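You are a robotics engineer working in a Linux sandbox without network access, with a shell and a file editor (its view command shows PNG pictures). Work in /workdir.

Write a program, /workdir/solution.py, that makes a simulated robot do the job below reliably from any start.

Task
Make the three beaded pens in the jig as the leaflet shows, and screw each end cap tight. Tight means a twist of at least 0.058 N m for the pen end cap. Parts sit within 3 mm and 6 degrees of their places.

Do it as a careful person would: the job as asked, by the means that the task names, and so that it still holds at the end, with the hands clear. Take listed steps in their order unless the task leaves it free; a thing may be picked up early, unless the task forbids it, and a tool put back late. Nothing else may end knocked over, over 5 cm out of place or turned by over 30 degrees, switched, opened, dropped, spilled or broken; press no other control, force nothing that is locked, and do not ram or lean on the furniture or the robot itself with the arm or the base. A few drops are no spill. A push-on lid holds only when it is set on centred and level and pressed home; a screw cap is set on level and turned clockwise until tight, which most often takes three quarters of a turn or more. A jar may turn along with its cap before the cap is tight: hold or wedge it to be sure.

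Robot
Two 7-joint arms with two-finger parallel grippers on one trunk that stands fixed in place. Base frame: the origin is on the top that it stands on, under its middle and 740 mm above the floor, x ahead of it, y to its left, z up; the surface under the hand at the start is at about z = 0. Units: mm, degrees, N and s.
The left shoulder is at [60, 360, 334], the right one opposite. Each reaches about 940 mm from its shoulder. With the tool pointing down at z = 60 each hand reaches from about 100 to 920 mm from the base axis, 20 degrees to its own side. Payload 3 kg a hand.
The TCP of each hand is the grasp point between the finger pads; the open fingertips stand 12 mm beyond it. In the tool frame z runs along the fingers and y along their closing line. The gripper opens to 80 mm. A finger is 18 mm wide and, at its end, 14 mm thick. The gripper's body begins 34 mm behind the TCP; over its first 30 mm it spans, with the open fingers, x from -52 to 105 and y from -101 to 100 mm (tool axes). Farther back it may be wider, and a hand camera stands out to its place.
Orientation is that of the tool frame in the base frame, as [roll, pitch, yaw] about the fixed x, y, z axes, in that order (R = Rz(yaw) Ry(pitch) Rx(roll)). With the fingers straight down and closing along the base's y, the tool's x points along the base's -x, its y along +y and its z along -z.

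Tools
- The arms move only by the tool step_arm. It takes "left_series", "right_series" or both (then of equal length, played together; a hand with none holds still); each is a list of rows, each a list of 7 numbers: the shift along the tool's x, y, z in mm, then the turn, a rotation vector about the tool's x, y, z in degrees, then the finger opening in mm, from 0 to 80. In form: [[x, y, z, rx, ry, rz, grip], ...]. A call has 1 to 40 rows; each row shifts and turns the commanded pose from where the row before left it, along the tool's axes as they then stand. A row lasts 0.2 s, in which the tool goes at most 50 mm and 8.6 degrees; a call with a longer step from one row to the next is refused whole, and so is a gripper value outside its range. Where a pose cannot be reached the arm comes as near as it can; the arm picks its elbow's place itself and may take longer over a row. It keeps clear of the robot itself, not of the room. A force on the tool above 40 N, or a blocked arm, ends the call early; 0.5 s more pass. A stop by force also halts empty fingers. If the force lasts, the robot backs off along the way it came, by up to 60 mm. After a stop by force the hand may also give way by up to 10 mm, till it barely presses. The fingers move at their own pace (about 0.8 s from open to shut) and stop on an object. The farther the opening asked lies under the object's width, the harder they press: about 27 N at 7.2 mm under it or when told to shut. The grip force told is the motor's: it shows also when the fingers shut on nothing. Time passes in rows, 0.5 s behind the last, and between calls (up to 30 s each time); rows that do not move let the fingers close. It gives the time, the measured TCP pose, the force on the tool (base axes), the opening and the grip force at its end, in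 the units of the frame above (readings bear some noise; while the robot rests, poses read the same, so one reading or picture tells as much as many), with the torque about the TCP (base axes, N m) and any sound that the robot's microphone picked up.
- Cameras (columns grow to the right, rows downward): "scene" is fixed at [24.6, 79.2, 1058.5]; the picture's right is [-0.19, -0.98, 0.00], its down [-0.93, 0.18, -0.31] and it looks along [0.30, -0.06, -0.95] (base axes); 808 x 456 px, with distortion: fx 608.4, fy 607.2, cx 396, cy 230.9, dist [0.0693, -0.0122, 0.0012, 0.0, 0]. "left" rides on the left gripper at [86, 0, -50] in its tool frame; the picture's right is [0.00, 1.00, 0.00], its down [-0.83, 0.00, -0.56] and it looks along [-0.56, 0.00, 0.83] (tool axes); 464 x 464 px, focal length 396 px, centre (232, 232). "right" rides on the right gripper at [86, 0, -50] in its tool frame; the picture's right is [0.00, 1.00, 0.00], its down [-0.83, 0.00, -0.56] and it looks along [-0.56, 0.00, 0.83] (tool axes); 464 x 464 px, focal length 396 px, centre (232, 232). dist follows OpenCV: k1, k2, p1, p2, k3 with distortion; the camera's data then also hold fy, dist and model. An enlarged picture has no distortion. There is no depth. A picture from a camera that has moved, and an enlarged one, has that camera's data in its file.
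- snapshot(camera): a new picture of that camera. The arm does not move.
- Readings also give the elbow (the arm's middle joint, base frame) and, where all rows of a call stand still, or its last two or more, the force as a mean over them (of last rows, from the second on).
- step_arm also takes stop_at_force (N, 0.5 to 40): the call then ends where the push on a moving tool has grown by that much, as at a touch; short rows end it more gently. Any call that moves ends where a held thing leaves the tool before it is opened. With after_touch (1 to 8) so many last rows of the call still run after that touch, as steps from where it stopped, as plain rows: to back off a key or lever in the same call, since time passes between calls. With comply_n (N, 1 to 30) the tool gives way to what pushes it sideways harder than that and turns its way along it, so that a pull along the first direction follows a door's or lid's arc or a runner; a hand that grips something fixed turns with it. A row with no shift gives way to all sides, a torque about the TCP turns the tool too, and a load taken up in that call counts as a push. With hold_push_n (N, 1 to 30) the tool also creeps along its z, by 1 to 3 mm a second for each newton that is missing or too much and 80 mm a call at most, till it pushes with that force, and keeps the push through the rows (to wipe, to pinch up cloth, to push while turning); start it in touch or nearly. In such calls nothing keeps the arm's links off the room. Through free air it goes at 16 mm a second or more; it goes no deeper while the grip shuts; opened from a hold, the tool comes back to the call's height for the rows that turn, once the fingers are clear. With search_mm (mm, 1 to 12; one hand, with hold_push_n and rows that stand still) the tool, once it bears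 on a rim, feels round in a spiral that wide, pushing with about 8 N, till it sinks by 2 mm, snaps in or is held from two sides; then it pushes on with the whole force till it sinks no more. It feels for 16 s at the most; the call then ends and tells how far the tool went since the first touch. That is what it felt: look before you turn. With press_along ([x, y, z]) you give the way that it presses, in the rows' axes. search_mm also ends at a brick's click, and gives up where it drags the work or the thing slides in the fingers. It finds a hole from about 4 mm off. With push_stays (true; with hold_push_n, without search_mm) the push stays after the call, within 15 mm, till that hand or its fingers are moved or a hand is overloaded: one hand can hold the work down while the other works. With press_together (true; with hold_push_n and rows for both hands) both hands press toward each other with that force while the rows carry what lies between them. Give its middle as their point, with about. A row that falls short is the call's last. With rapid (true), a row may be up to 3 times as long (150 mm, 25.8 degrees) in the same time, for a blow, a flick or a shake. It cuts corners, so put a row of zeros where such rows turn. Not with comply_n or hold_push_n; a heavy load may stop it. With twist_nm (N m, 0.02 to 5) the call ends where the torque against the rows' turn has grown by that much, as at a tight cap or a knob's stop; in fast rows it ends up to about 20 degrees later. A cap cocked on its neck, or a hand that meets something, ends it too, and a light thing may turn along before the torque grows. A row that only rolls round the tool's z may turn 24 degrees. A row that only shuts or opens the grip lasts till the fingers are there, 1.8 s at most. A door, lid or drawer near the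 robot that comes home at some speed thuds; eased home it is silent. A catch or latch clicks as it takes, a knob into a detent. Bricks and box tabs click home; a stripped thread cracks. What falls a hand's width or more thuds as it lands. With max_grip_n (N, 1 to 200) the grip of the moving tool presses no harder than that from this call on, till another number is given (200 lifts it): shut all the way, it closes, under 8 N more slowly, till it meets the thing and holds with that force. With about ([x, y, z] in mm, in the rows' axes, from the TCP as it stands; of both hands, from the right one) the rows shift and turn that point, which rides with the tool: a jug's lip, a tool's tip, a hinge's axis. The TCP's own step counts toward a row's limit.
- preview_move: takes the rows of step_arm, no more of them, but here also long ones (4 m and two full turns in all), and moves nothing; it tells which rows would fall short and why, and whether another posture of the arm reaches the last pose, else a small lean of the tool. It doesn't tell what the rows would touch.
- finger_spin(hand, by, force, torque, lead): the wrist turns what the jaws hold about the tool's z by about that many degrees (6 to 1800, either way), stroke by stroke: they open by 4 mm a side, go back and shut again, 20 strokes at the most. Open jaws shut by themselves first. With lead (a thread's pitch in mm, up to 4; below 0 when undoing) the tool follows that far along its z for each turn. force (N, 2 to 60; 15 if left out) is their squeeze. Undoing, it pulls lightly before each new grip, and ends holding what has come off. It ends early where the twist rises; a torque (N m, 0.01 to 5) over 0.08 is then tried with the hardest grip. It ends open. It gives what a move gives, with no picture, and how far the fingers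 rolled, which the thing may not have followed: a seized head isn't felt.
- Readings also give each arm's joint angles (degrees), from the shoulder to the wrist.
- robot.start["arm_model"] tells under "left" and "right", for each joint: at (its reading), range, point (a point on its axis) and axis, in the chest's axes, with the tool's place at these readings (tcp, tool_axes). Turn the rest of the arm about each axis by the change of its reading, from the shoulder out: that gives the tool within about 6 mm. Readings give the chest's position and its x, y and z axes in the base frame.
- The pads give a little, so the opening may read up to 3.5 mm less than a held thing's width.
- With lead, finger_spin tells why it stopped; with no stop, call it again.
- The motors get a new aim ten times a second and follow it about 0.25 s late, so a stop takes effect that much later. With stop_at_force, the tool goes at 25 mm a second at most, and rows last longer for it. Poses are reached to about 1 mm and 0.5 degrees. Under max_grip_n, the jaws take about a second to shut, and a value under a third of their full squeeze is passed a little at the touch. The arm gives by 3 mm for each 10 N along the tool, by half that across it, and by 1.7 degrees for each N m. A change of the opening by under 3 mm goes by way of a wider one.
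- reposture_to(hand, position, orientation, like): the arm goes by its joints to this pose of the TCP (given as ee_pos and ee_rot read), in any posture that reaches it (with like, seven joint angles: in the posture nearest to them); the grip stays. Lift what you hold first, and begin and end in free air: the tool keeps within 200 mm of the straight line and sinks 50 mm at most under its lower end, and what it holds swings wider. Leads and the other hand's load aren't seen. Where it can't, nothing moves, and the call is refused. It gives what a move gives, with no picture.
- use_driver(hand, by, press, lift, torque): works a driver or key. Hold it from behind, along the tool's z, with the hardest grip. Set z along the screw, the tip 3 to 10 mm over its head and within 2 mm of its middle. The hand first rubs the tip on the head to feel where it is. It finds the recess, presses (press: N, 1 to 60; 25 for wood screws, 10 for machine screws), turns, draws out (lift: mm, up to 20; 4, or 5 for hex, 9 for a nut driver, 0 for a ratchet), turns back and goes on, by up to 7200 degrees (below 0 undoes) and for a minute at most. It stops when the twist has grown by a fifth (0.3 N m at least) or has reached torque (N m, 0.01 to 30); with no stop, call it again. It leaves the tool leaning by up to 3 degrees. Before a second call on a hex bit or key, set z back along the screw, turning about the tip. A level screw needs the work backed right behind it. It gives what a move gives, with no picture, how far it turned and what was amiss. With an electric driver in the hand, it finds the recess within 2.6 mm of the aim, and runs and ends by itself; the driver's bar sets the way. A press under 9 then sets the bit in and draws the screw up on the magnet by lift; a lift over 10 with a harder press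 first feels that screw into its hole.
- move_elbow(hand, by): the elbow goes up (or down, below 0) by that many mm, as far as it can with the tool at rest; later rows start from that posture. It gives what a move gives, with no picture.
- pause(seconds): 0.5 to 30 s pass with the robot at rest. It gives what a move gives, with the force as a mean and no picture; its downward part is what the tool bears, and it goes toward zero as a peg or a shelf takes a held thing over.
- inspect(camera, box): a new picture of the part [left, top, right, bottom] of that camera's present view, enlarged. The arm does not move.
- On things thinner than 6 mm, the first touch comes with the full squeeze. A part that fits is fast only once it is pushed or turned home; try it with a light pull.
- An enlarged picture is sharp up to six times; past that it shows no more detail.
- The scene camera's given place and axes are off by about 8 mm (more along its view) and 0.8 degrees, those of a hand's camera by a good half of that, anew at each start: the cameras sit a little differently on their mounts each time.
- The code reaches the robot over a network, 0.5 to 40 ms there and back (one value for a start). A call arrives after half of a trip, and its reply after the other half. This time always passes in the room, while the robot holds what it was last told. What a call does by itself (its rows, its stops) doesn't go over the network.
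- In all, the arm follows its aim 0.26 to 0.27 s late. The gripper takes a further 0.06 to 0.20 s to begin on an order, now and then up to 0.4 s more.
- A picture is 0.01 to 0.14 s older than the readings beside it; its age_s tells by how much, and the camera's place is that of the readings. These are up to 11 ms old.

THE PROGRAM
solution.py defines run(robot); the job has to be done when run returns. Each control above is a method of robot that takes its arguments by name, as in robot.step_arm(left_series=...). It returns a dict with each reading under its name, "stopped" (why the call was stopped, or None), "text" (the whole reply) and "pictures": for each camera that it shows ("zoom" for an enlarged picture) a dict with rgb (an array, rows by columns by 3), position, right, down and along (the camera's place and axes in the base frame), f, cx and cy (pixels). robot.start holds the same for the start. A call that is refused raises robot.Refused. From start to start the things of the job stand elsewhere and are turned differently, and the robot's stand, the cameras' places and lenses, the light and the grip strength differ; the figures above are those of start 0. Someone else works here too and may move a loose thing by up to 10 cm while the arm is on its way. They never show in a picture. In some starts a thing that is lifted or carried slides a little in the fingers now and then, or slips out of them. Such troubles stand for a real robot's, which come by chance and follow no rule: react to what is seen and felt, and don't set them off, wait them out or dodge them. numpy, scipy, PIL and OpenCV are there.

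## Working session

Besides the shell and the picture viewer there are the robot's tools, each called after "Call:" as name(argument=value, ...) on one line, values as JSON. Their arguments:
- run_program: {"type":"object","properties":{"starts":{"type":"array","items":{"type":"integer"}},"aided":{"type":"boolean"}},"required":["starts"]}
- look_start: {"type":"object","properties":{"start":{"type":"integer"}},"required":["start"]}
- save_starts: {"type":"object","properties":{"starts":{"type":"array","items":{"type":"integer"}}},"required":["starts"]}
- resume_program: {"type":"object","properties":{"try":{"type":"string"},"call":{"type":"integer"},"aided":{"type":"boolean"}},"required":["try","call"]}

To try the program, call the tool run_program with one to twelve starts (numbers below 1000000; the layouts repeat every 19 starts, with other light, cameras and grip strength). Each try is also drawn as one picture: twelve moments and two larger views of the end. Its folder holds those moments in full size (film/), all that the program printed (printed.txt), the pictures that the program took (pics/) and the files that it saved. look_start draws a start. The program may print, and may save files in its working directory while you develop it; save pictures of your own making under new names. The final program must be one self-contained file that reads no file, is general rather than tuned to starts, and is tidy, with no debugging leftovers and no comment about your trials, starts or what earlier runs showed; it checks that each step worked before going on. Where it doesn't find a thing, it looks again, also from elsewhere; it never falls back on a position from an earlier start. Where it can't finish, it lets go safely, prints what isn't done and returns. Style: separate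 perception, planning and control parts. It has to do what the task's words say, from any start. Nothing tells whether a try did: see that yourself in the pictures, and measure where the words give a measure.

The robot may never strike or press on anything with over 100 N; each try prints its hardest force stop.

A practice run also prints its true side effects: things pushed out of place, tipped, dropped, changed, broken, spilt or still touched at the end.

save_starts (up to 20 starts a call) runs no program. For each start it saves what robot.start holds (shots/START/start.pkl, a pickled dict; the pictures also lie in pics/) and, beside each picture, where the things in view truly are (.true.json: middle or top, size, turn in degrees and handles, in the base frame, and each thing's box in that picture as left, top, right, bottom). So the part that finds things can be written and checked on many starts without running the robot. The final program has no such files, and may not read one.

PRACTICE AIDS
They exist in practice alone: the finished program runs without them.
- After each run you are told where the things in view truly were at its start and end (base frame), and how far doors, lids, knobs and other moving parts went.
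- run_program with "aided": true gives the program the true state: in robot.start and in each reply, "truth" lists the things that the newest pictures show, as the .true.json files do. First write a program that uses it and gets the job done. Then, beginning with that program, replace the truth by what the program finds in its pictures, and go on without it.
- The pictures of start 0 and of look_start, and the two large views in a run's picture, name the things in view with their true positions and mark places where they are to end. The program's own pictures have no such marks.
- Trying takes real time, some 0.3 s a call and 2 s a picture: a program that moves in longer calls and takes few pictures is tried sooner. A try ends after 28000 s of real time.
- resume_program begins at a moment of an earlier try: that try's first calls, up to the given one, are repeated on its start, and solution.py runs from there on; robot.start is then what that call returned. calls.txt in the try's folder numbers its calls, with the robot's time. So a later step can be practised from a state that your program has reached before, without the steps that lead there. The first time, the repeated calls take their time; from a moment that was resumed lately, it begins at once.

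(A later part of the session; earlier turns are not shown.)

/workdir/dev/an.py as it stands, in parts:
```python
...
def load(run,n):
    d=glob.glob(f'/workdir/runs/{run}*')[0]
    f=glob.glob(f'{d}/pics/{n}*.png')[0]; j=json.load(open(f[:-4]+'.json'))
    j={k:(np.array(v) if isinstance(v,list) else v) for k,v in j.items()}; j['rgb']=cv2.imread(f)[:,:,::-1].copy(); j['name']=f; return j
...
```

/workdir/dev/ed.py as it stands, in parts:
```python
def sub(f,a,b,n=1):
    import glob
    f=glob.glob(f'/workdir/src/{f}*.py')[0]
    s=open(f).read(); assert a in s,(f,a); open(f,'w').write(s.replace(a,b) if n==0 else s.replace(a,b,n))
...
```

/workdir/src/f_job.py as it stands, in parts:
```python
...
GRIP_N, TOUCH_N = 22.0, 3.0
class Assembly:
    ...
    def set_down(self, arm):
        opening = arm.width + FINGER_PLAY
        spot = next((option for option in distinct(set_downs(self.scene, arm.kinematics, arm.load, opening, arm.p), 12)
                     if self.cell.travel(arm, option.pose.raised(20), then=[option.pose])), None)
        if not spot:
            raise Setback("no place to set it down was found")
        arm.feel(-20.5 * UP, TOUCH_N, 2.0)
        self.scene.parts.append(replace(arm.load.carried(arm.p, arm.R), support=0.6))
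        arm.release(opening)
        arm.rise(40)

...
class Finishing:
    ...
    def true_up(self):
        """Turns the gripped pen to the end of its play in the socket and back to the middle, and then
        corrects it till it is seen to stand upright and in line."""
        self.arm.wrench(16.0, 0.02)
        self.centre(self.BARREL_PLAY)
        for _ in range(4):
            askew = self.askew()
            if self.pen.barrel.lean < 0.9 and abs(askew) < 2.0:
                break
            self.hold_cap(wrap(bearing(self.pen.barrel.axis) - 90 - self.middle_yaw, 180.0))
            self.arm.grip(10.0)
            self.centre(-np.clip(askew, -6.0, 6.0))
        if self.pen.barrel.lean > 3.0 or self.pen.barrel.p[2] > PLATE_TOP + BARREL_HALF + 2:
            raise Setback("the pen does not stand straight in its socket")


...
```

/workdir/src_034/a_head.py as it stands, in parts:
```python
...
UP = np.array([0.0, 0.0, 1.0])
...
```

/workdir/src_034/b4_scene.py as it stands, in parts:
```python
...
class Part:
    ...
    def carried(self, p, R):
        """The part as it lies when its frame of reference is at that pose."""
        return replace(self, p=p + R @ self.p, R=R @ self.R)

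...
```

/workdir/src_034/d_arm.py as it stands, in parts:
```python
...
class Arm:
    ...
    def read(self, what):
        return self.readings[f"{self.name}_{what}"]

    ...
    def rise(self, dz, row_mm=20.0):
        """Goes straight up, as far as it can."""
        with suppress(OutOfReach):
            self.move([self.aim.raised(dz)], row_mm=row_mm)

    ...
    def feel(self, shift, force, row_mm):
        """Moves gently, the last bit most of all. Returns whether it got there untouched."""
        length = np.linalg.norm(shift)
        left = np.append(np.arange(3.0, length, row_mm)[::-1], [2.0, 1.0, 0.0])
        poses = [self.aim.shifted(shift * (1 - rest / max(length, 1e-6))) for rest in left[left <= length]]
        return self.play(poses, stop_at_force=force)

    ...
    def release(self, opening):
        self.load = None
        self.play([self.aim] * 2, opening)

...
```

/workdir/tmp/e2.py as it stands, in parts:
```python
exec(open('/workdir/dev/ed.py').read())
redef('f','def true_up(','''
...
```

```bash
cd /workdir; for f in $(grep -l "passed its limit" runs/0[12]*/log.txt runs/03*/log.txt); do echo "== $f"; grep -B2 -A1 "passed its limit" $f | sed -E 's/\(the readings are.*\{\}//; s/; the commanded.*\{\}//' | cut -c1-190 | head -9; done | tail -90; echo; grep -h -B1 " set_down -> " runs/03[1-6]*/log.txt | grep -v '^--' | sed -E 's/stopped in.*\{\}//' | cut -c1-120 | tail -40
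```

```text
== runs/019_start5/log.txt
 663  1091   NOWAY right [ 363.  -401.1  110.3] yaw 106 tilt -20 -> [ 354.2 -361.8   38.7] yaw 195 tilt 0 [  23   -9  -37  166   23   32 -140]
 664  1109  approach -> right [ 354.2 -361.8   15.3] yaw 45 tilt 12 cost 5.3 direct True at [-1.7  0.   8. ] q [ -6   8   3 166 -33  17 -16]
 668  1113   STOP right step_arm stopped in row 2 (right hand): the force on the tool passed its limit  {} [ 354.7 -362.2   43.4] F [0.8, -0.7, 4.2]
 670  1114   #82 measure_again 0.0s sup 0.47 moved [ 0.6 -0.   0. ] tip [ 0.6 -0.   0. ] <end cap err [ 0.9  0.2 -0.9] yaw 109 tilt 0>
 673  1117   STOP right step_arm stopped in row 2 (right hand): the force on the tool passed its limit  {} [ 355.8 -362.3   43.3] F [-1.0, 0.2, 5.8]
 676  1120   STOP right step_arm stopped in row 2 (right hand): the force on the tool changed by as muc {} [ 355.3 -361.5   43.3] F [-1.0, 0.0, 6.9]
--
 682  1133   NOWAY right [ 363.9 -398.2  110.5] yaw 105 tilt -20 -> [ 354.4 -362.    38.7] yaw 195 tilt 0 [ -23   -7   12  166   35   35 -147]
 683  1150  approach -> right [ 354.3 -362.1   15.3] yaw 30 tilt 12 cost 5.1 direct True at [-1.7  0.   7.8] q [-54  13  46 163 -44  24   4]
== runs/026_start61/log.txt
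1051  1846   #174 measure_again 0.0s sup 0.63 moved [ 0.3 -0.3 -0. ] tip [ 0.3 -0.3 -0. ] <end cap err [ 0.6 -0.  -0.2] yaw 87 tilt 0>
1057  1854   STOP right step_arm stopped in row 7 (right hand): the force on the tool changed by as much as was asked [ 276.6 -113.7   20.4] F [-0.4, 0.5, -0.2] q [  45   17   -2  165  -20  
1058  1855   STOP right step_arm stopped in row 1 (right hand): the force on the tool passed its limit at 40 N  [ 276.6 -113.8   20.3] F [-0.2, -0.6, 0.8] q [  45   17   -2  165  -20   -1 -1
1063  1859   #175 measure_load 0.1s sup 0.62 at [ 0.  -0.1  4.2] axis [   0    0 -100] moved [-0.  -0.1 -0.2] <end cap err [ 1.3 -0.4  0.8] yaw 87 tilt 0>
== runs/029_start76/log.txt
 366   655  approach -> right [447.7 -29.1  13.7] yaw -1 tilt 0 cost 10.2 direct False at [40.8 -0.  -0.8] q [-76 -46 121 130  65  43   0]
 368   656   #85 measure_again 0.0s sup 0.73 moved [ 0.2  0.  -0. ] tip [ 0.2 -0.  -0.2] <teal barrel err [0.1 0.  0.5] yaw -88 tilt 96>
 370   660   STOP right step_arm stopped in row 1 (right hand): the force on the tool passed its limit at 40 N  [446.8 -27.   13.2] F [0.1, 1.2, 0.8] q [-82 -51 128 126  70  40  -3]
 375   666   #86 measure_load 0.6s sup 0.68 at [39.6 -0.1 -1.5] axis [-99   0  11] moved [-0.  -0.1 -0. ] <teal barrel err [0.7 0.6 0.1] yaw -88 tilt 96>
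--
 509   942  approach -> left [205.9 -62.9  13.7] yaw -150 tilt 0 cost 7.1 direct True at [5.  0.  8.7] q [ 15  28  48 143 -51  26 -43]
 515   946   #108 measure_again 0.1s sup 0.52 moved [-0.5 -0.4 -0.1] tip [-0.7 -0.1  0.6] <black barrel err [-0.3  0.2 -1.1] yaw 30 tilt 90>
 521   954   STOP left step_arm stopped in row 12 (left hand): the force on the tool passed its limit at 40 N  [204.8 -65.   13.4] F [-0.9, 0.1, 0.3] q [ 23  35  38 139 -61  23 -36]
 527   961   #109 measure_load 0.9s sup 0.50 at [ 6.4 -0.1  7.6] axis [100   1   1] moved [-0.  -0.1 -0.8] <black barrel err [ 0.4  0.4 -0.6] yaw 110 tilt 90>
== runs/031_start101/log.txt
 262   412  approach -> left [477.3 289.3  13.7] yaw -60 tilt 0 cost 0.8 direct True at [0.  0.  6.3] q [  1  19   6 150 -11  11 -42]
 268   417   #64 measure_again 0.0s sup 0.76 moved [0. 0. 0.] tip [0. 0. 0.] <green bead err [0.4 0.3 0.4] yaw -118 tilt 0>
 275   425   STOP left step_arm stopped in row 1 (left hand): the force on the tool passed its limit at 40 N  [476.8 289.7  13.9] F [-0.6, -0.2, 0.3] q [  3  24   4 149 -13   8 -40]
 280   429   #65 measure_load 0.1s sup 0.73 at [-0.6 -0.1  6.6] axis [   0    1 -100] moved [-0.  -0.1  0.1] <green bead err [ 0.3 -0.   0.1] yaw -120 tilt 1>
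== runs/031_start111/log.txt
 338   553  approach -> left [ 223.6 -170.1   13.7] yaw -120 tilt 0 cost 0.8 direct True at [0.  0.  6.5] q [ 35  38  35 122 -42  32 -18]
 344   558   #78 measure_again 0.0s sup 0.77 moved [-0.2  0.  -0. ] tip [-0.2  0.  -0. ] <red bead err [-0.6 -0.1  0.2] yaw -115 tilt 0>
 349   564   STOP left step_arm stopped in row 1 (left hand): the force on the tool passed its limit at 40 N  [ 222.4 -168.8   13.2] F [-0.3, 0.1, 0.3] q [ 38  42  32 121 -45  30 -16]
 350   565 recover SETBACK <run_path>.Setback: the fingers did not get it
== runs/036_start149/log.txt
 952  1670  pick -> width 12.4 of 12.7 F 22.7
 955  1684   STOP right step_arm stopped in row 12 (right hand): the force on the tool changed by as much as was asked [207.4 -49.1  15.4] F [0.0, -0.1, -0.9] q [  34   21   28  155   66   1
 956  1685   STOP right step_arm stopped in row 2 (right hand): the force on the tool passed its limit at 40 N  [207.4 -49.1  15.4] F [0.6, -0.3, -0.1] q [  34   21   28  155   66   16 -155]
 957  1687  set_down -> [206.3 -49.4  54.2] yaw 150 tilt -24

 872  1612   STOP left step_arm  [200.5 -90.2  16.8] F [0.3, 1.1, -0.4] q [  61   29    7  132   36   34 -144]
 874  1616  set_down -> [200.2 -89.3  56.8] yaw -180 tilt -24
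 531   867   STOP left step_arm  [201.1 -46.9  15. ] F [0.3, 0.0, 1.1] q [ 39  52  38 108 -36  88  12]
 533   870  set_down -> [200.  -47.8  55.4] yaw -90 tilt 50
 921  1718  pick -> width 12.2 of 12.6 F 20.9
 925  1730  set_down -> [ 216.3 -161.2   54.9] yaw -90 tilt -32
 782  1381  pick -> width 12.2 of 12.7 F 20.8
 786  1395  set_down -> [199.9 -45.8  55.8] yaw 90 tilt 24
 921  1713  pick -> width 12.4 of 12.7 F 23.5
 925  1728  set_down -> [ 199.2 -100.6   56.4] yaw -90 tilt 50
 873  1681   STOP left step_arm  [ 203.  -163.6   15.5] F [1.1, -0.4, 0.0] q [ 13  56  50 125 -43  23 -60]
 875  1684  set_down -> [ 203.6 -164.9   57.3] yaw -150 tilt -24
 919  1569   NOWAY right [ 104.6 -225.1   40.5] yaw 75 tilt 50 -> [199.7 -13.5  37.7] yaw 90 tilt 45 [-29 -35 121 163  4
 924  1585  set_down -> [ 456.2 -359.2   56.4] yaw -60 tilt 50
 647  1020 recover SETBACK <run_path>.Setback: as it is held, it cannot be put on
 653  1033  set_down -> [373.  124.   55.7] yaw 30 tilt 45
 147   218   STOP left step_arm  [439.1 269.6  14.5] F [-0.6, 0.5, 1.6] q [ 12  21   1 154  -4   4 -43]
 149   221  set_down -> [439.3 269.7  55.2] yaw -60 tilt 0
 938  1683  pick -> width 12.2 of 12.7 F 24.2
 942  1696  set_down -> [440.4 269.7  56.8] yaw 0 tilt 35
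 388   582  pick -> width 10.1 of 9.6 F 21.3
 392   593  set_down -> [365.6  47.8  59.8] yaw 90 tilt 45
 705  1015   STOP right step_arm  [319.6  43.8  15.6] F [1.2, -0.7, -0.3] q [  28   36   26  124  -10   44 -150]
 707  1018  set_down -> [319.7  43.8  55.5] yaw 210 tilt -22
 933  1586  pick -> width 12.4 of 12.7 F 21.6
 937  1594  set_down -> [200.3 -90.3  55.9] yaw -180 tilt -24
 573   858   STOP left step_arm  [199.  -47.9  15.5] F [-0.6, -0.4, -0.2] q [ 35  55  44 108 -40  90  15]
 575   862  set_down -> [198.6 -47.6  55.7] yaw -90 tilt 50
1033  1770  pick -> width 12.1 of 12.7 F 20.8
1037  1782  set_down -> [ 213.6 -161.    55.9] yaw -90 tilt -32
 397   647  pick -> width 9.9 of 9.6 F 18.7
 401   660  set_down -> [320.8  45.2  55.9] yaw 210 tilt -24
 922  1602  pick -> width 12.2 of 12.7 F 20.4
 926  1615  set_down -> [199.4 -29.9  56.9] yaw -90 tilt -24
 817  1364  pick -> width 12.2 of 12.7 F 21.6
 821  1376  set_down -> [201.4 -44.8  55. ] yaw 90 tilt 24
 956  1685   STOP right step_arm  [207.4 -49.1  15.4] F [0.6, -0.3, -0.1] q [  34   21   28  155   66   16 -155]
 957  1687  set_down -> [206.3 -49.4  54.2] yaw 150 tilt -24
 959  1643  pick -> width 12.2 of 12.7 F 22.0
 963  1656  set_down -> [196.2 -91.8  61. ] yaw -90 tilt -29
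```

```bash
cd /workdir; grep -n "def set_downs" -A32 src/c_plan.py; grep -n -E "SETBACK" -B7 -A3 runs/036_start146/log.txt | cut -c1-220
```

```text
333:def set_downs(scene, kinematics, load, opening, near):
334-    """Ways to put a held part on the table, as nearly at rest as may be."""
335-    options = []
336-    tilts = [*TILTS, *(tilt for tilt in upright_tilts(load) if -33 < tilt < 50)]
337-    for (spot, cost), tilt in product(free_spots(scene, kinematics, near), tilts):
338-        placed = load.carried(np.zeros(3), tool_axes(0.0, tilt))
339-        fingertips = -(12 * np.cos(np.radians(tilt)) + 9 * abs(np.sin(np.radians(tilt))))
340-        lowest = placed.p[2] + (load.kind.shape.points @ placed.R[2]).min()
341-        height = max(0.2 - lowest, 1.2 - fingertips)
342-        for way in kinematics.yaws(spot, range(-180, 180, 30)):
343-            pose = Pose.putting(load.p, spot, way, tilt).at_height(height)
344-            poor = placed.unrest / 4 + abs(tilt) / 60 + (height + lowest) / 4
345-            options.append(Option(cost + poor + strain(kinematics, pose, 30), pose, opening, load))
346-    return workable(scene, kinematics, options, 4.0, 15.0, **(dict(load=load, least_floor=-3.0) if load.kind is BARREL else {}))
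347-
348-
349-def placings(scene, kinematics, load, opening, pen, near_yaw, but=None):
350-    """Ways to let go of a held part on its pen, or of a barrel in its socket."""
351-    kind, options = load.kind, []
352-    if kind is BARREL:
353-        places, wanted = [scene.socket(pen) + (PLATE_TOP - SOCKET_TOP + BARREL_HALF) * UP], bearing(scene.jig.R[:, 1])
354-    else:
355-        rises = [max(pen.seat(kind) + 2, BARREL_HALF - depth) for depth in (28, 21, 14, 8)]
356-        places, wanted = [pen.barrel.p + rise * pen.barrel.axis for rise in rises], bearing(scene.jig.R[:, 0])
357-    for (rank, place), tilt in product(enumerate(places), upright_tilts(load)):
358-        tilt = 0.0 if abs(tilt) < (5.0 if kind is CAP else 1.5) else tilt
359-        own = bearing(tool_axes(0.0, tilt) @ load.R[:, 0])
360-        yaws = wanted - own + np.arange(0, 360, kind.period) if kind.period else np.arange(0, 360, 15.0)
361-        for way in kinematics.yaws(place, wrap(yaws)):
362-            pose = Pose.putting(load.p, place, way, tilt)
363-            no_room_to_turn = kind is CAP and way < kinematics.middle_yaw(place) - 30
364-            cost = rank / 2 + abs(tilt) / 25 + abs(way - near_yaw) / 200 + 3 * no_room_to_turn + strain(kinematics, pose, 50)
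365-            options.append(Option(cost, pose, opening, load))
204- 654   985   #126 measure_seat 0.0s round bead 1v  [343.7 -91.1 136.1] lean 0.1 yaw 53.0 sup 0.76 over -0.3 <blue bead err [ 0.7 -0.1  0.1] yaw -175 tilt 0>
205- 654   985 fit ======== purple round bead -> black  real 1484 cpu 70
206- 659  1003   #127 measure_part 0.4s 2v round bead [330.3 194.9  21. ] lean 0.0 yaw -3.1 sup 0.74 hsv [273.3699951171875, 0.5899999737739563, 0.6000000238418579] <purple bead err [ 1.3 -0.1 -0. ] yaw -111 tilt 1>
207- 660  1009  approach -> left [330.3 194.9  24. ] yaw -30 tilt 0 cost 1.3 direct True at [0. 0. 3.] q [-56 -40 110 161  86  37 -55]
208- 666  1014   #128 measure_again 0.0s sup 0.69 moved [ 0.3 -0.   0. ] tip [ 0.3 -0.   0. ] <purple bead err [ 1.6 -0.2  0. ] yaw -111 tilt 1>
209- 675  1025   burden 3.01
210- 676  1026   STOP left step_arm stopped in row 4 (left hand): the force on the tool changed by as much as was asked; the commanded pose now lies on the row's line, as far along as th {} [331.  194.7  27.1] F [1.5, 0.
211: 677  1027 recover SETBACK <run_path>.Setback: it sticks to its board
212- 684  1047   #129 measure_part 1.0s 2v None <purple bead err [13.3 -4.1  6. ] yaw -121 tilt 0>
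213- 686  1052   #130 measure_part 0.8s 3v None <purple bead err [13.3 -4.1  6. ] yaw -121 tilt 0>
214- 686  1052 look_round SEARCH [330.3 194.9  21. ]
--
315- 990  1695 fit ======== chrome end cap -> black  real 3095 cpu 98
316- 991  1702   NOWAY left [500. 590. 450.] yaw 10 tilt 0 -> [ 196.3 -266.2   89.3] yaw -10 tilt 40 [-36 -12   8 115   2  77 -19]
317- 991  1702   NOWAY left [500. 590. 450.] yaw 10 tilt 0 -> [ 196.3 -241.7   89.3] yaw 10 tilt 40 [-36 -12   8 115   2  77 -19]
318- 995  1717   #167 measure_part 0.8s 2v end cap [ 126.8 -253.8    7.2] lean 0.0 yaw 1.3 sup 0.71 hsv [21.899999618530273, 0.28999999165534973, 0.4300000071525574] <end cap err [ 0.8  0.2 -0.8] yaw -171 tilt 0>
319- 996  1725  approach -> left [ 127.1 -253.3   16.6] yaw -120 tilt -32 cost 15.9 direct False at [4.6 0.  8.3] q [ 46  46  37 124  14  -5 -66]
320-1002  1730   #168 measure_again 0.0s sup 0.63 moved [-0.3 -0.9  0.1] tip [-0.3 -0.9  0.1] <end cap err [ 0.6 -0.7 -0.7] yaw -171 tilt 0>
321-1008  1736   STOP left step_arm  {'left hand out of reach, approached as far as the arm can': "row 2 (row 2: the arm would meet the robot's body; short by 3.0 mm and 0.0 degrees)"} [ 127.2 -254.2   40.7] F [0.8, -0.7
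322:1008  1736 recover SETBACK <run_path>.Setback: the fingers met something
323-1009  1736   STOP left step_arm  {'left hand out of reach, approached as far as the arm can': "row 1 (row 1: the arm would meet the robot's body; short by 10.0 mm and 0.0 degrees)"} [ 127.2 -254.2   40.7] F [0.0, 1.2
324-1014  1745   #169 measure_part 0.8s 2v end cap [ 126.6 -253.9    7.2] lean 0.0 yaw -7.6 sup 0.73 hsv [25.290000915527344, 0.4699999988079071, 0.4300000071525574] <end cap err [ 0.6  0.1 -0.8] yaw -171 tilt 0>
325-1015  1752  approach -> left [ 129.5 -251.1   16.6] yaw -135 tilt -32 cost 18.0 direct False at [ 1.6 -0.  10.1] q [ 41  46  40 121  17   7 -84]
```

```bash
cd /workdir; cat > tmp/e3.py <<'E'
exec(open('/workdir/dev/ed.py').read())
sub('f','''        arm.feel(-20.5 * UP, TOUCH_N, 2.0)
        self.scene.parts.append(replace(arm.load.carried(arm.p, arm.R), support=0.6))
        arm.release(opening)
''','''        touched = not arm.feel(-20.5 * UP, TOUCH_N, 2.0)
        placed = replace(arm.load.carried(arm.p, arm.R), support=0.6)
        if touched:
            arm.rise(0.8)
        self.scene.parts.append(placed)
        arm.release(opening)
''')
sub('f','''        for _ in range(4):
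            askew = self.askew()''','''        for _ in range(6):
            askew = self.askew()''')
E
python3 tmp/e3.py; cat src/b1_camera.py; sed -n 1,177p src/b5_survey.py
```

```text
# ======================================================================================
# Perception: cameras
# ======================================================================================

class Camera:
    """A hand camera: how far it sits off its nominal mount (shift and turn, own axes), how
    well that is known, and how far its arm's frame lies off the common one."""

    def __init__(self):
        self.error, self.doubt, self.arm_offset = np.zeros(6), 9.0, np.zeros(3)


class View:
    """One picture together with the poses of its camera and of the tool that bears it."""

    def __init__(self, picture, camera, opening):
        self.rgb, self.camera, self.opening = np.asarray(picture["rgb"], np.uint8), camera, opening
        self.f, self.centre = float(picture["f"]), np.array([picture["cx"], picture["cy"]]) - 0.5
        u, _, vt = np.linalg.svd(np.column_stack([picture["right"], picture["down"], picture["along"]]))
        self.nominal = np.array(picture["position"], float), u @ vt
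        self.place()

    def place(self):
        position, axes = self.nominal
        self.eye = position + self.camera.arm_offset + axes @ self.camera.error[:3]
        self.axes = axes @ turn(self.camera.error[3:])
        self.tool_R = axes @ CAMERA_AXES.T
        self.tool_p = position + self.camera.arm_offset - self.tool_R @ CAMERA_AT

    def depth(self, points):
        return (np.asarray(points, float) - self.eye) @ self.axes[:, 2]

    def project(self, points):
        local = (np.asarray(points, float) - self.eye) @ self.axes
        return self.centre + self.f * local[..., :2] / np.maximum(local[..., 2:], 1.0)

    def rays(self, pixels):
        flat = (np.asarray(pixels, float) - self.centre) / self.f
        return unit(np.concatenate([flat, np.ones_like(flat[..., :1])], -1) @ self.axes.T)

    def on_level(self, pixels, z):
        rays = self.rays(pixels)
        return self.eye + rays * ((z - self.eye[2]) / np.minimum(rays[..., 2:], -1e-3))

    def shows(self, points):
        """Whether these points lie in the picture with no finger before them."""
        pixels, doubt = self.project(points), self.camera.doubt
        inside = ((pixels >= 2) & (pixels <= np.array(self.rgb.shape[1::-1]) - 3)).all(-1)
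        eye, ray = (self.eye - self.tool_p) @ self.tool_R, (points - self.eye) @ self.tool_R
        inward, onward = np.maximum(-ray[..., 0], 1e-6), np.maximum(ray[..., 2], 1e-6)
        enter = (eye[0] - 9.0 - doubt) / inward
        leave = np.minimum(np.minimum((eye[0] + 11.0) / inward, (12.0 + doubt - eye[2]) / onward), 1.0)
        return inside & ((leave < enter) | (np.abs(eye[1] + leave * ray[..., 1]) < self.opening / 2 - doubt))


def match_features(views):
    """Pairs of views with the pixels at which both show the same spots."""
    sift, found = cv2.SIFT_create(900, contrastThreshold=0.015, enable_precise_upscale=True), []
    for view in views:
        rows, columns = np.indices(view.rgb.shape[:2])
        mask = view.shows(view.eye + 400 * view.rays(np.dstack([columns, rows]))).astype(np.uint8)
        points, descriptors = sift.detectAndCompute(cv2.cvtColor(view.rgb, cv2.COLOR_RGB2GRAY), mask)
        found.append((np.array([point.pt for point in points]), descriptors))
    pairs = []
    for i, (points_i, descriptors_i) in enumerate(found):
        for j, (points_j, descriptors_j) in enumerate(found[:i]):
            if min(len(points_i), len(points_j)) < 8 or np.linalg.norm(views[i].eye - views[j].eye) < 40:
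                continue
            good = np.array([(a.queryIdx, a.trainIdx) for a, b in cv2.BFMatcher().knnMatch(descriptors_i, descriptors_j, k=2)
                             if a.distance < 0.75 * b.distance])
            if len(good) >= 6:
                pairs.append((views[i], views[j], points_i[good[:, 0]], points_j[good[:, 1]]))
    return pairs


def epipolar_errors(a, b, pixels_a, pixels_b):
    base, rays_b = unit(b.eye - a.eye), b.rays(pixels_b)
    normal_a, normal_b = cross(base, a.rays(pixels_a)), cross(base, rays_b)
    return a.f * (normal_a * rays_b).sum(1) / np.sqrt((normal_a ** 2 + normal_b ** 2).sum(1))


def triangulate(a, b, pixels_a, pixels_b):
    rays_a, rays_b = a.rays(pixels_a), b.rays(pixels_b)
    across = cross(rays_a, rays_b)
    reach = (cross(b.eye - a.eye, rays_b) * across).sum(1) / np.maximum((across ** 2).sum(1), 1e-9)
    return a.eye + rays_a * reach[:, None]


def calibrate(cameras, views):
    """Finds the two cameras' errors from spots seen in several views. Returns those spots."""
    pairs = match_features(views)
    spread = np.array(2 * [12.0, 12.0, 12.0, 1.0, 1.0, 1.0] + 3 * [0.7])

    def errors(x):
        for camera, error, sign in zip(cameras, (x[:6], x[6:12]), (0.5, -0.5)):
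            camera.error, camera.arm_offset = error, sign * x[12:]
        for view in views:
            view.place()
        return [epipolar_errors(*pair) for pair in pairs]

    x = np.zeros(15)
    for scale in (5.0, 2.0, 0.8, 0.4, 0.25):
        kept = [np.abs(error) < 4 * scale for error in errors(x)]
        pairs = [(a, b, pa[keep], pb[keep]) for (a, b, pa, pb), keep in zip(pairs, kept) if keep.sum() >= 5]
        x = optimize.least_squares(lambda x: np.concatenate([*errors(x), 0.25 * x / spread]), x,
                                   loss="soft_l1", f_scale=scale, max_nfev=4).x
    errors(x)
    for camera in cameras:
        camera.doubt = 3.0
    return np.vstack([np.zeros((0, 3))] + [triangulate(*pair) for pair in pairs])


def calibrate_near(camera, sightings, middle):
    """Refines a camera's error from close views of known places, given as (view, place,
    pixel). The places may be turned together about their middle. Returns whether they agree."""
    start, spread = np.concatenate([camera.error, camera.arm_offset, [0.0]]), np.array([3, 3, 3, 0.5, 0.5, 0.5, 2, 2, 2, 1])

    def errors(x):
        camera.error, camera.arm_offset, R = x[:6], x[6:9], turn(x[9] * UP)
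        for view, _, _ in sightings:
            view.place()
        return np.concatenate([(view.project(middle + R @ (place - middle)) - pixel) * view.depth(place) / view.f
                               for view, place, pixel in sightings] + [0.15 * (x - start) / spread])

    x = optimize.least_squares(errors, start, loss="soft_l1", f_scale=0.2).x
    agree = np.abs(errors(x)).mean() < 0.6
    errors(x if agree else start)
    camera.doubt = 0.8 if agree else camera.doubt
    return agree


def stitch(whole, quarters):
    """One fine picture from the enlarged quarters of a picture, evened out to its brightness."""
    rows = np.asarray(whole["rgb"]).shape[0] // 2
    evened = []
    for (i, j), quarter in zip(product((0, 1), repeat=2), quarters):
        wanted = np.asarray(whole["rgb"])[i * rows:(i + 1) * rows, j * rows:(j + 1) * rows].mean((0, 1))
        rgb = np.asarray(quarter["rgb"], np.float32)
        evened.append(np.clip(rgb * wanted / np.maximum(rgb.mean((0, 1)), 1.0), 0, 255).astype(np.uint8))
    return {**quarters[0], "rgb": np.vstack([np.hstack(evened[:2]), np.hstack(evened[2:])])}


# ======================================================================================
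# Perception: finding things on the table
# ======================================================================================

class Plan:
    """A grid over the work area, onto which views are laid out flat."""

    def __init__(self, cell, low=(40.0, -660.0), high=(660.0, 660.0)):
        self.cell, self.low = cell, np.array(low)
        self.xy = np.dstack(np.meshgrid(*(np.arange(a, b, cell) for a, b in zip(low, high))))
        self.size = self.xy.shape[:2]

    @staticmethod
    def under(view, z, cell):
        """A grid over what a view shows of the table."""
        corners = view.on_level(np.array(view.rgb.shape[1::-1]) * [[0, 0], [0, 1], [1, 0], [1, 1]], z)[:, :2]
        return Plan(cell, np.maximum(corners.min(0), [-200, -750]), np.minimum(corners.max(0), [800, 750]))

    def points(self, z):
        return np.dstack([self.xy, np.full(self.size, z)])

    def edges(self, view, z, faint=2.0):
        """The view's edge field as it would lie on a level, and the cells that it shows."""
        pixels, shown = view.project(self.points(z)), view.shows(self.points(z))
        blur = 0.4 * self.cell * view.f / (view.eye[2] - z)
        flat = sample(cv2.GaussianBlur(view.rgb, (0, 0), blur), pixels, cv2.BORDER_REPLICATE)
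        return edge_field(*sharp_gradients(flat, shown=shown), faint) * shown, shown


def match_flat(shape, plan, field_, yaws):
    """Lays the shape's lines on an edge field at each yaw. Returns the best place and turn."""
    size = [cv2.getOptimalDFTSize(n + 50) for n in plan.size]
    spectrum, best = fft.fft2(field_.astype(np.complex64), size), (-np.inf, None, None)
    for yaw in yaws:
        R = turn(yaw * UP)
        cells, along = np.round(shape.lines.at @ R.T / plan.cell).astype(int), shape.lines.along @ R.T
        stamp = np.zeros(size, np.complex64)
        np.add.at(stamp, (cells[:, 1], cells[:, 0]), -(along[:, 0] + 1j * along[:, 1]) ** 2)
        score = fft.ifft2(spectrum * fft.fft2(stamp).conj()).real[:plan.size[0], :plan.size[1]]
        cell = np.unravel_index(score.argmax(), plan.size)
        best = max(best, (score[cell], np.append(plan.xy[cell], 0.0), R), key=lambda entry: entry[0])
    return best[1:]


def find_flat(models, views):
    """Finds flat things in views from above."""
    plan = Plan(2.0)
    fields, shown = zip(*(plan.edges(view, BOARD_TOP) for view in views))
    field_ = sum(fields) / np.maximum(np.sum(shown, 0), 1)
    field_ = ndimage.gaussian_filter(field_.real, 0.8) + 1j * ndimage.gaussian_filter(field_.imag, 0.8)
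    fits = []
    for model in models:
        p, R = match_flat(model.shape, plan, field_, model.yaws)
        patches = [Patch(view, p, 150) for view in sorted(views, key=lambda view: np.linalg.norm(view.eye - p))[:4]]
        fits.append(refine(model.shape, patches, p, R, spread=(5, 5, 0, 0, 0, 5), reaches=(3, 2, 1.2, 0.8, 0.5, 0.5)))
        field_ = field_ * (np.abs((plan.points(0) - p) @ R)[..., :2] > np.add(model.half, 3)).any(-1)
    return fits


def is_gone(model, fit, views):
    """Whether the views clearly miss a flat thing's edges where they were."""
    now = judge(model.shape, [Patch(view, fit.p, 150) for view in views], fit.p, fit.R, reach=1.2)
    return now.support < 0.25 and now.evidence < -10


def find_leaflet(spots, views):
    """Finds the leaflet's face among the spots, then its sides in the views."""
    spots = spots[(np.abs(spots - [500, 0, 145]) < [300, 600, 120]).all(1)]
    best = (0, 0.0, 0.0)
    for yaw in np.arange(-60, 60, 0.5):
        feet = np.sort(spots @ heading(yaw) - spots[:, 2] / LEAFLET_SLOPE)
        counts = np.searchsorted(feet, feet + 3.0) - np.arange(len(feet))
        best = max(best, (counts.max(), yaw, feet[counts.argmax()] + 1.5)) if len(feet) else best
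    count, yaw, foot = best
    if count < 30:
        return None
    R, shape = turn(yaw * UP), leaflet_shape()
    x, y, z = (spots @ R).T
    low, high = np.percentile(y[np.abs(x - z / LEAFLET_SLOPE - foot) < 2], [2, 98])
    patches = [Patch(view, R @ [foot + 60, (low + high) / 2, 100], 500) for view in views]
    middles = np.arange(min(high - LEAFLET_HALF, (low + high) / 2) - 5, max(low + LEAFLET_HALF, (low + high) / 2) + 10, 5.0)
    starts = [(R @ [foot, middle, 0], R) for middle in middles]
    return best_fit(shape, patches, starts, spread=(2, 5, 0, 0, 0, 0.5), frame=R, reaches=(3, 1.5, 0.8))


def read_labels(jig, views):
    """The jig's three places, each with its label's colour."""
    hsv = [colour_at([view for view in views if view.shows(at)], at, 5.0) for at in jig.p + LABELS_AT @ jig.R.T]
    misfits = [[min(colour_misfit(x, name), 4.0) if name != "black" else 2.0 for name in BARREL.colours] for x in hsv]
    return [Pen(BARREL.colours[j], i) for i, j in zip(*optimize.linear_sum_assignment(misfits))]


def round_spots(scene, view, level=12.0):
    """Places where the view shows a small closed outline, and how clearly."""
    plan = Plan.under(view, level, 0.9)
    field_, shown = plan.edges(view, level, faint=5.0)
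    x, y = np.meshgrid(*2 * [plan.cell * np.arange(-17, 18)])
    scores = []
    for radius in (5.0, 6.5, 8.3, 10.0, 11.5):
        band = np.exp(-0.5 * ((np.hypot(x, y) - radius) / (0.12 * radius)) ** 2)
        wanted = np.exp(2j * np.arctan2(y, x)) * band / band.sum()
        scores.append(sum(cv2.filter2D(take(field_).astype(np.float32), -1, take(wanted)) for take in (np.real, np.imag)))
    score = np.max(scores, 0)
    peaks = (score == ndimage.maximum_filter(score, 13)) & (score > 0.22) & shown
    screens, pegs, spots = scene.screens(), scene.pegs(), []
    for clear, small, place in zip(score[peaks], np.argmax(scores, 0)[peaks] < 2, plan.points(level)[peaks]):
        if in_sight(screens, view.eye, place, 2.0) and not (small and distance_to(pegs, place) < 1.5):
            spots.append((clear, view.on_level(view.project(place), scene.level(place) + level)))
    return spots


def identify(views, place, shifts, spread_z, finely):
    """The small part that the views show near a place, if any."""
    patches = [Patch(view, place, 14 + np.abs(shifts).max()) for view in views]
    hsv, best = colour_at(views, place, 6.0), (0.0, None)
    for kind in (ROUND, WOODEN, LANTERN, CAP, DAISY):
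        if min(colour_misfit(hsv, name) for name in kind.colours) < 3.0:
            starts = search(kind.shape, patches, place, kind.turns[finely], shifts, 4)
            fit = best_fit(kind.shape, patches, starts, spread=(5, 5, spread_z, 30, 30, 30))
            part = Part(kind, fit.p, fit.R, colour_at(views, fit.p, 0.7 * kind.radius), fit.support)
            worth = fit.evidence - 3 * min(colour_misfit(part.hsv, name) for name in kind.colours) ** 2
            best = max(best, (worth, part if fit.support > 0.4 else None), key=lambda entry: entry[0])
    return best[1]


def clear_views(scene, views, place, count):
    """The nearest views in which nothing stands before a place."""
    screens = scene.screens()
    views = [view for view in views if view.shows(place + circle(9, 0, 6)).all() and in_sight(screens, view.eye, place)]
    return sorted(views, key=lambda view: np.linalg.norm(view.eye - place))[:count]


def find_small_parts(scene, views, wanted, most):
    """Looks at the clearest spots of the views, at the places that are wanted."""
    spots, tried, parts = [spot for view in views for spot in round_spots(scene, view)], [], []
    for _, place in sorted(spots, key=lambda spot: -spot[0]):
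        if len(tried) < most and wanted(place) and all(np.linalg.norm(place - other) > 8 for other in tried) \
                and all(np.linalg.norm((place - part.p)[:2]) > part.kind.radius + 2 for part in parts):
            tried.append(place)
            place = np.append(place[:2], scene.level(place) + 9.0)
            seeing = clear_views(scene, views, place, 2)
            parts += filter(None, [identify(seeing, place, shift_grid(9.0, 1.0, [-3.0, 0.0, 3.0]), 2.5, False)] if seeing else [])
    parts.sort(key=lambda part: -part.support)
    return [part for i, part in enumerate(parts)
            if all(np.linalg.norm((part.p - other.p)[:2]) > 0.6 * (part.kind.radius + other.kind.radius) for other in parts[:i])]


def measure_part(part, views):
    """What close views show at a part's place."""
    found = identify(views, part.p, shift_grid(6.0, 0.7, np.arange(-3.0, 4.0, 1.5)), 4.0, True)
    return found and stood_up(found)


def stood_up(part):
    """A part that is nearly upright stands exactly so."""
    return replace(part, R=turn_onto(part.axis, UP * np.sign(part.axis[2])) @ part.R) if part.lean < 6 else part


def find_hole(daisy, views):
    """A daisy's hole runs through one of four pairs of petals. Returns the daisy turned to the
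    likeliest of them, and whether the views clearly show a hole there."""
    findings = []
    for roll in (0, 45, 90, 135):
        turned, dark, seen = replace(daisy, R=daisy.R @ turn([0, roll, 0])), 0.02, 0.2
        for view, end in product(views, (1, -1)):
            spots = turned.p + [[x, y, 10.9 * end] for y in (-3.5, -0.8, 0.8, 3.5) for x in (-0.5, 0.5)] @ turned.R.T
            facing = end * turned.axis @ unit(view.eye - turned.p)
            if facing > 0.35 and view.shows(spots).all():
                shades = sample(view.rgb, view.project(spots)).reshape(4, -1).mean(1)
                dark, seen = dark + facing * (1 - shades[1:3].mean() / max(shades[[0, 3]].min(), 1.0)), seen + facing
        findings.append((dark / seen, turned))
    darkness, likeliest = max(findings, key=lambda finding: finding[0])
    return stood_up(likeliest), darkness > 0.22
```

```bash
cd /workdir; sed -n 200,303p src/b5_survey.py; sed -n 239,332p src/c_plan.py; sed -n 365,420p src/c_plan.py
```

```text
        seeing.sort(key=lambda view: abs(angle_between(view.eye - foot - 60 * UP, UP) - 30))
        found += [measure_barrel(seeing[:3], foot, yaw, depth, lean=1.2)] if seeing else []
    return [part for part in found if part.support > 0.25]


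def strangeness(view, colour):
    """For each pixel how far it is from a colour."""
    return np.minimum(colour_misfit(cv2.cvtColor(view.rgb / np.float32(255), cv2.COLOR_RGB2HSV), colour), 3.0).astype(np.float32)


def streaks(view, strange):
    """Where a view shows a streak of a colour, as long and as wide as a barrel's body: how
    clearly, its middle and its direction."""
    plan = Plan.under(view, 10.0, 1.5)
    points, (x, y) = plan.points(10.0), np.meshgrid(*2 * [plan.cell * np.arange(-22, 23)])
    flat = np.where(view.shows(points), sample(strange, view.project(points)), np.float32(3.0))
    yaws, scores = np.arange(0.0, 180.0, 5.0), []
    for c, s, _ in heading(yaws):
        long, aside = np.abs(c * x + s * y) < 30, np.abs(c * y - s * x)
        body, flanks = long & (aside < 4.5), long & (np.abs(aside - 11) < 2.5)
        scores.append(cv2.filter2D(flat, -1, flanks / flanks.sum() - body / body.sum()))
    score = np.max(scores, 0)
    peaks = (score == ndimage.maximum_filter(score, 21)) & (score > 0.7)
    return list(zip(score[peaks], points[peaks], heading(yaws[np.argmax(scores, 0)[peaks]])))


def measure_fallen(views, poses, reaches=(2.0, 1.4, 1.0, 0.7, 0.5, 0.35)):
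    """The barrel that lies or leans at about one of these poses."""
    shape, patches = BARREL.shape, [Patch(view, poses[0][0], 90) for view in views]
    fit = best_fit(shape, patches, poses, spread=(5, 5, 8, 8, 8, 8), reaches=reaches)
    for shifts, rolls in ((np.arange(-9.0, 9.1, 0.6), [0]), ([0.0], range(-28, 30, 4))):
        starts = [(fit.p + shift * fit.R[:, 2], R) for shift in shifts for R in spun([fit.R], rolls)]
        starts.sort(key=lambda start: -judge(shape, patches, *start, reach=0.35).evidence)
        fit = best_fit(shape, patches, starts[:3], spread=(1, 1, 1, 1, 1, 4), frame=fit.R, reaches=(0.5, 0.35, 0.25, 0.2))
    return Part(BARREL, fit.p, fit.R, colour_at(views, fit.p - BODY_BELOW * fit.R[:, 2], 4.0), fit.support)


def find_fallen(views, colour, taken):
    """The barrel of that colour which lies or leans somewhere, away from the places that are taken."""
    strange, found = {view: strangeness(view, colour) for view in views}, []
    seen = sorted(((*streak, view) for view in views for streak in streaks(view, strange[view])), key=lambda streak: -streak[0])
    along = np.array([-40, -28, -20, -10, 0, 10, 20, 28, 40])[:, None]
    on_body = np.where(np.abs(along[:, 0]) < 30, 1.0, -1.0) / 7
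    for _, place, direction, first in seen[:8]:
        sight, rises = unit(first.eye - place), np.radians(np.arange(-72.0, 73.0, 4.0))[:, None]
        middles = place + np.array([(z - 10) / sight[2] * sight + shift * direction
                                    for z in np.arange(6.0, 75.0, 3.0) for shift in range(-9, 10, 3)])
        axes = unit(direction + np.tan(rises) * sight)
        points = middles[:, None, None] + along * axes[:, None]
        seeing = [view for view in views if view.shows(place + along * direction).all()]
        seeing = sorted(seeing, key=lambda view: np.linalg.norm(view.eye - place))[:3]
        cost = np.abs(axes[:, 2]) / 4 + middles[:, 2:] / 300 + 9.0 * (middles[:, 2:] - 40 * np.abs(axes[:, 2]) < 0)
        for view in seeing:
            blurred = cv2.GaussianBlur(strange[view], (0, 0), 3.0 * view.f / view.depth(place))
            cost = cost + sample(blurred, view.project(points), cv2.BORDER_REPLICATE) @ on_body / len(seeing)
        i, j = np.unravel_index(cost.argmin(), cost.shape)
        poses = [(middles[i] + BODY_BELOW * way, turn_onto(UP, way)) for way in (axes[j], -axes[j])]
        found += [measure_fallen(seeing, poses)] if seeing else []
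    found = [part for part in found if part.support > 0.3 and colour_misfit(part.hsv, colour) < 3.0 and part.p[2] > -10
             and all(np.linalg.norm(part.p - place) > 25 for place in taken)]
    return sorted(found, key=lambda part: -part.support)[:1]


def measure_socket(views, place, jig_R, heights=(0.0,)):
    shape, R = socket_shape(), jig_R @ turn(90 * UP)
    patches = [Patch(view, place - 10 * UP, 28) for view in views]
    starts = search(shape, patches, place, spun([R], (-3, 0, 3)), shift_grid(5.0, 0.5, heights), 2)
    return best_fit(shape, patches, starts, spread=(3, 3, 0.5, 0, 0, 3))


def measure_again(part, view):
    """Where one more view shows a part that may have shifted a little on the table."""
    patches = [Patch(view, part.p, 0.5 * part.kind.length + 10)]
    fit = refine(part.shape, patches, part.p, part.R, spread=(0.7, 0.7, 0.1, 0.3, 0.3, 1))
    return replace(part, p=fit.p, R=fit.R, support=fit.support)


def slides_of(gripped, view):
    """How a held part may have moved between the pads: its swings about them, the places to
    look round, the shifts from these, and how freely it may be fitted along the tool's x."""
    if gripped.kind is not BARREL:
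        sight = unit((gripped.p - CAMERA_AT) * [1, 0, 1]) @ view.tool_R.T
        across = cross(sight, view.tool_R[:, 1])
        return np.arange(-24.0, 25.0, 6.0), np.outer(range(-8, 9, 4), sight), np.outer(np.arange(-10.0, 10.1, 0.5), across), 3.0
    upright = gripped.carried(view.tool_p, view.tool_R).lean < 10
    swings, drops = (np.arange(-6.0, 6.1, 0.6), range(0, 40, 5)) if upright else (np.arange(-90.0, 90.1, 0.9), range(0, 10, 5))
    return swings, -np.outer(drops, UP), np.outer(np.arange(-2.5, 2.6, 0.5), UP), 0.05


def measure_load(gripped, view):
    """Where a view of the hand's own camera shows the part that it holds (tool frame): where
    it was gripped, unless it clearly has slid between the pads or swung about them."""
    kind, part = gripped.kind, gripped.carried(view.tool_p, view.tool_R)
    spare = max(kind.length / 2 - kind.radius, 0.0)
    pivot = np.clip(-gripped.p @ gripped.axis, -spare, spare) * UP
    shape, patches, at = kind.shape.about(pivot), [Patch(view, part.p, 0.7 * kind.length + 14)], part.p + part.R @ pivot
    about_x, about_z = (3, 0.4) if kind is BARREL and abs(gripped.axis[0]) > 0.7 else (1, 3)
    kept = refine(shape, patches, at, part.R, spread=(0.05, 0.5, 2.0, about_x, 0.5, about_z), frame=view.tool_R)
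    swings, slides, shifts, along_x = slides_of(gripped, view)
    if kind is BARREL:      # its heavy body does not swing up
        swings = [swing for swing in swings if (turn([0, swing, 0]) - np.eye(3))[2] @ gripped.axis * (BODY_BELOW + pivot[2]) < 2.0]
    turns = [turn(swing * view.tool_R[:, 1]) @ part.R for swing in swings]
    starts = [start for slide in slides for start in search(shape, patches, at + slide, turns, shifts, 2)]
    slid = best_fit(shape, patches, starts, spread=(along_x, 0.5, 2.0, about_x, 4, about_z), frame=view.tool_R)
def upright_tilts(load):
    """The tool's tilts at which the part that it holds stands upright."""
    signs = (1, -1) if load.kind.reversible else (1,)
    tilts = [np.degrees(np.arctan2(sign * load.axis[0], -sign * load.axis[2])) for sign in signs]
    return sorted((float(tilt) for tilt in tilts if abs(tilt) < 100), key=abs)


def clear_height(part):
    """How far a part is lifted to be clear of its peg or holder."""
    return 45.0 if part.kind is BARREL else 25.0


def grip_places(part):
    """Where a part can be gripped, each with its surface there: a barrel by its rod, or by its body if it has fallen."""
    points = part.kind.shape.points
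    if part.kind is not BARREL:
        return [(part.p, points)]
    return [(part.p + along * part.axis, points[np.abs(points[:, 2] - along) < 30] if along < 0 else circle(1.5, along))
            for along in ((41.0,) if part.sunk else (41.0, 58.0, 24.0, -5.0, -40.0))]


def holds(scene, kind, place, tilt):
    """Where in the tool frame a part's place can lie when it is gripped at a tilt, and how much worse than the best that is."""
    c, s, found = np.cos(np.radians(tilt)), np.sin(np.radians(tilt)), []
    levels = {scene.level(place + shift) for shift in circle(22.0, 0.0, 8) if scene.level(place + shift) > scene.level(place)}
    for level, aside in product({scene.level(place), *levels}, (0, 3, -3)):
        x = float(np.clip(aside - tilt / 7, -6, 6))
        least = (12 * c + 9 * abs(s) + 1.7 + level - place[2] + x * s) / c
        z = max(3.0, least, min(least + 0.6, 7.1))          # the fingertips keep a little farther off where that costs no hold
        shallow = max(z - (10.0 if kind is DAISY else 7.0), 0.0)
        if shallow < (3.5 if kind is BARREL else 7.5):
            found.append((np.array([x, 0.0, z]), abs(aside) / 2.5 + z / 20 + min(shallow ** 2 / 2, 1.5 * shallow)))
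    return found


def fouls_hand(load):
    """Whether a held part would touch the hand's body."""
    balls = balls_of(load)
    return (np.linalg.norm(balls[:, None, :3] - HAND[:, :3], axis=2) < HAND[:, 3] + 2.0).any()


def grasps(scene, kinematics, part, yaw_step, tilts):
    """Ways to grip a part, the best first."""
    options, kind = [], part.kind
    for rank, (place, surface) in enumerate(grip_places(part)):
        places = [(tilt, *hold) for tilt in tilts for hold in holds(scene, kind, place, tilt)]
        for yaw, squaring, askew in closings(part, yaw_step):
            squared = replace(part, p=place + squaring @ (part.p - place), R=squaring @ part.R, sunk=0.0)
            width = 2 * np.abs(surface @ squared.R.T @ heading(yaw + 90)).max()
            for way, (tilt, point, poor) in product(kinematics.yaws(place, [yaw]), places):
                pose = Pose.putting(point, place, way, tilt)
                cost = (rank + (kind is DAISY and width > 15)) / 2 + abs(tilt) / 20 + poor
                cost += strain(kinematics, pose, clear_height(part))
                load, opening = squared.seen_from(pose.p, pose.R), width + FINGER_PLAY
                if not np.isfinite(cost) or kind is BARREL and fouls_hand(load):
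                    continue
                upright = min(map(abs, upright_tilts(load)), default=np.inf)
                if askew < 6 and poor < 4.5 and upright < (20 if kind is CAP else np.inf):
                    options.append(Option(cost + askew / 2 + upright / 25 + 2 * (kind is CAP and upright > 5), pose, opening, load))
                if not part.sunk:
                    options.append(Option(cost + 9 + min(askew, 8) / 2 + least_unrest(load) / 8, pose, opening, load, direct=False))
    return workable(scene, kinematics, options, 0.8, 5.0, but=part)


def least_unrest(load):
    """How far from resting a held part can be set down."""
    rises = tool_axes(np.zeros(len(TILTS)), np.array(TILTS))[:, 2] @ load.axis
    if load.kind is BARREL:
        return float(np.degrees(np.arcsin(min(np.abs(rises).min(), 1.0))))
    return float(np.degrees(np.arccos(min((np.abs(rises) if load.kind.reversible else rises).max(), 1.0))))


def free_spots(scene, kinematics, near):
    """Places on the bare table with room all round, in easy reach."""
    spots = Plan(15.0, (200, -480), (470, 480)).points(1.0).reshape(-1, 3)
    room = np.minimum(distance_to(scene.obstacles() + scene.slabs(), spots, 50.0),
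                      distance_to(scene.screens(), spots + 45 * UP, 130.0) / 2.6)
    radius = np.linalg.norm((spots - kinematics.shoulder)[:, :2], axis=1)
    on_table = spots[:, 1].clip(scene.barrel_board.p[1] - 100, scene.peg_board.p[1] + 120) == spots[:, 1]
    cost = (50 - room) / 5 + np.maximum(np.abs(radius - 480) - 110, 0) / 15 + np.linalg.norm(spots - near, axis=1) / 400
    order = [i for i in np.argsort(cost) if room[i] > 20 and on_table[i]]
    return [(spots[i] * [1, 1, 0], cost[i]) for i in order[:40:5]]


def shut_in(scene, arms, parts):
    """Those of the parts that none of the arms could grip once the pens stand."""
    def finished(pen):
        barrel = Part(BARREL, scene.socket(pen) * [1, 1, 0] + (PLATE_TOP + BARREL_HALF) * UP, np.eye(3), None, sunk=1.0)
        return replace(pen, stack=[BARREL, ROUND, DAISY, ROUND, CAP], barrel=barrel)

    later = replace(scene, parts=[part for part in scene.parts if part.kind is not BARREL], pens=list(map(finished, scene.pens)))
    return [part for part in parts if not any(any(grasps(later, kinematics, part, *COARSE)) for kinematics in arms)]


            options.append(Option(cost, pose, opening, load))
    return workable(scene, kinematics, options, 0.8, 4.0, but)


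def entering(load, pose, mouth):
    """The pose, turned like the one given, that puts a held part's lower end at a mouth."""
    return Pose.putting(min(load.ends, key=lambda end: pose.R[2] @ end), mouth, pose.yaw, pose.tilt)


def sweep(kinematics, start, goal):
    """Poses from one to another, swinging round the shoulder."""
    (r0, a0), (r1, a1) = ((kinematics.radius(pose.p), kinematics.azimuth(pose.p)) for pose in (start, goal))
    count = 1 + int(max(np.linalg.norm(goal.p - start.p) / 35, np.hypot(goal.yaw - start.yaw, goal.tilt - start.tilt) / 14))
    poses = []
    for share in np.linspace(0, 1, count + 1):
        pose, place = start.toward(goal, share), kinematics.shoulder + (r0 + share * (r1 - r0)) * heading(a0 + share * (a1 - a0))
        poses.append(replace(pose, p=place).at_height(pose.p[2]))
    return poses


def routes(scene, kinematics, start, goal, opening, load):
    """Yields ways, each in legs: up, round the shoulder and down; the lowest first."""
    def shaft(pose, height):
        return [kinematics.eased(pose.at_height(z)) for z in np.linspace(pose.p[2], height, 2 + int((height - pose.p[2]) / 20))[1:]]

    def free(poses, least):
        return not poses or np.min(clearances(scene, poses, opening, load=load)) > least

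    azimuth = (kinematics.azimuth(start.p) + kinematics.azimuth(goal.p)) / 2
    between = Pose(kinematics.shoulder + 450 * heading(azimuth), (start.yaw + goal.yaw) / 2)
    least = np.clip(np.linalg.norm((goal.p - start.p)[:2]) / 4 + abs(goal.yaw - start.yaw) / 4, 3.0, 18.0)
    for detour in ([], [between]):
        found = 0
        for height in max(start.p[2], goal.p[2]) + np.array([0, 25, 50, 80, 115, 150, 200, 260, 330]):
            up, down = shaft(start, height), shaft(goal, height)
            stops = [up[-1], *(stop.at_height(height) for stop in detour), down[-1]]
            way = [kinematics.eased(pose) for a, b in zip(stops, stops[1:]) for pose in sweep(kinematics, a, b)[1:]]
            slanted = [pose for end, leg in ((start, up), (goal, down)) for pose in leg if np.linalg.norm((pose.p - end.p)[:2]) > 2]
            if found < 2 and height < 520 and free([up[-1], *way], least) and free(slanted, 3.0):
                found += 1
                if kinematics.solve(way)[0].all():
                    yield [up, way, [*down[-2::-1], goal]]


def carrying_routes(scene, kinematics, start, goal, opening, load):
    """Yields ways like routes, but first those that keep a load low over the table for as long as there is room."""
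    height = max(start.p[2], 65.0)
    if load and goal.p[2] > height + 40:
        low = [kinematics.eased(pose) for pose in sweep(kinematics, start.at_height(height), goal.at_height(height))]
        free = (np.minimum(*clearances(scene, low, opening, load=load)) > 22) & kinematics.solve(low)[0]
        low = low[:max(np.append(free, False).argmin() - 1, 0)]
        if len(low) > 2:
            yield from ([low[:1], low[1:], *legs] for legs in routes(scene, kinematics, low[-1], goal, opening, load))
    yield from routes(scene, kinematics, start, goal, opening, load)
```

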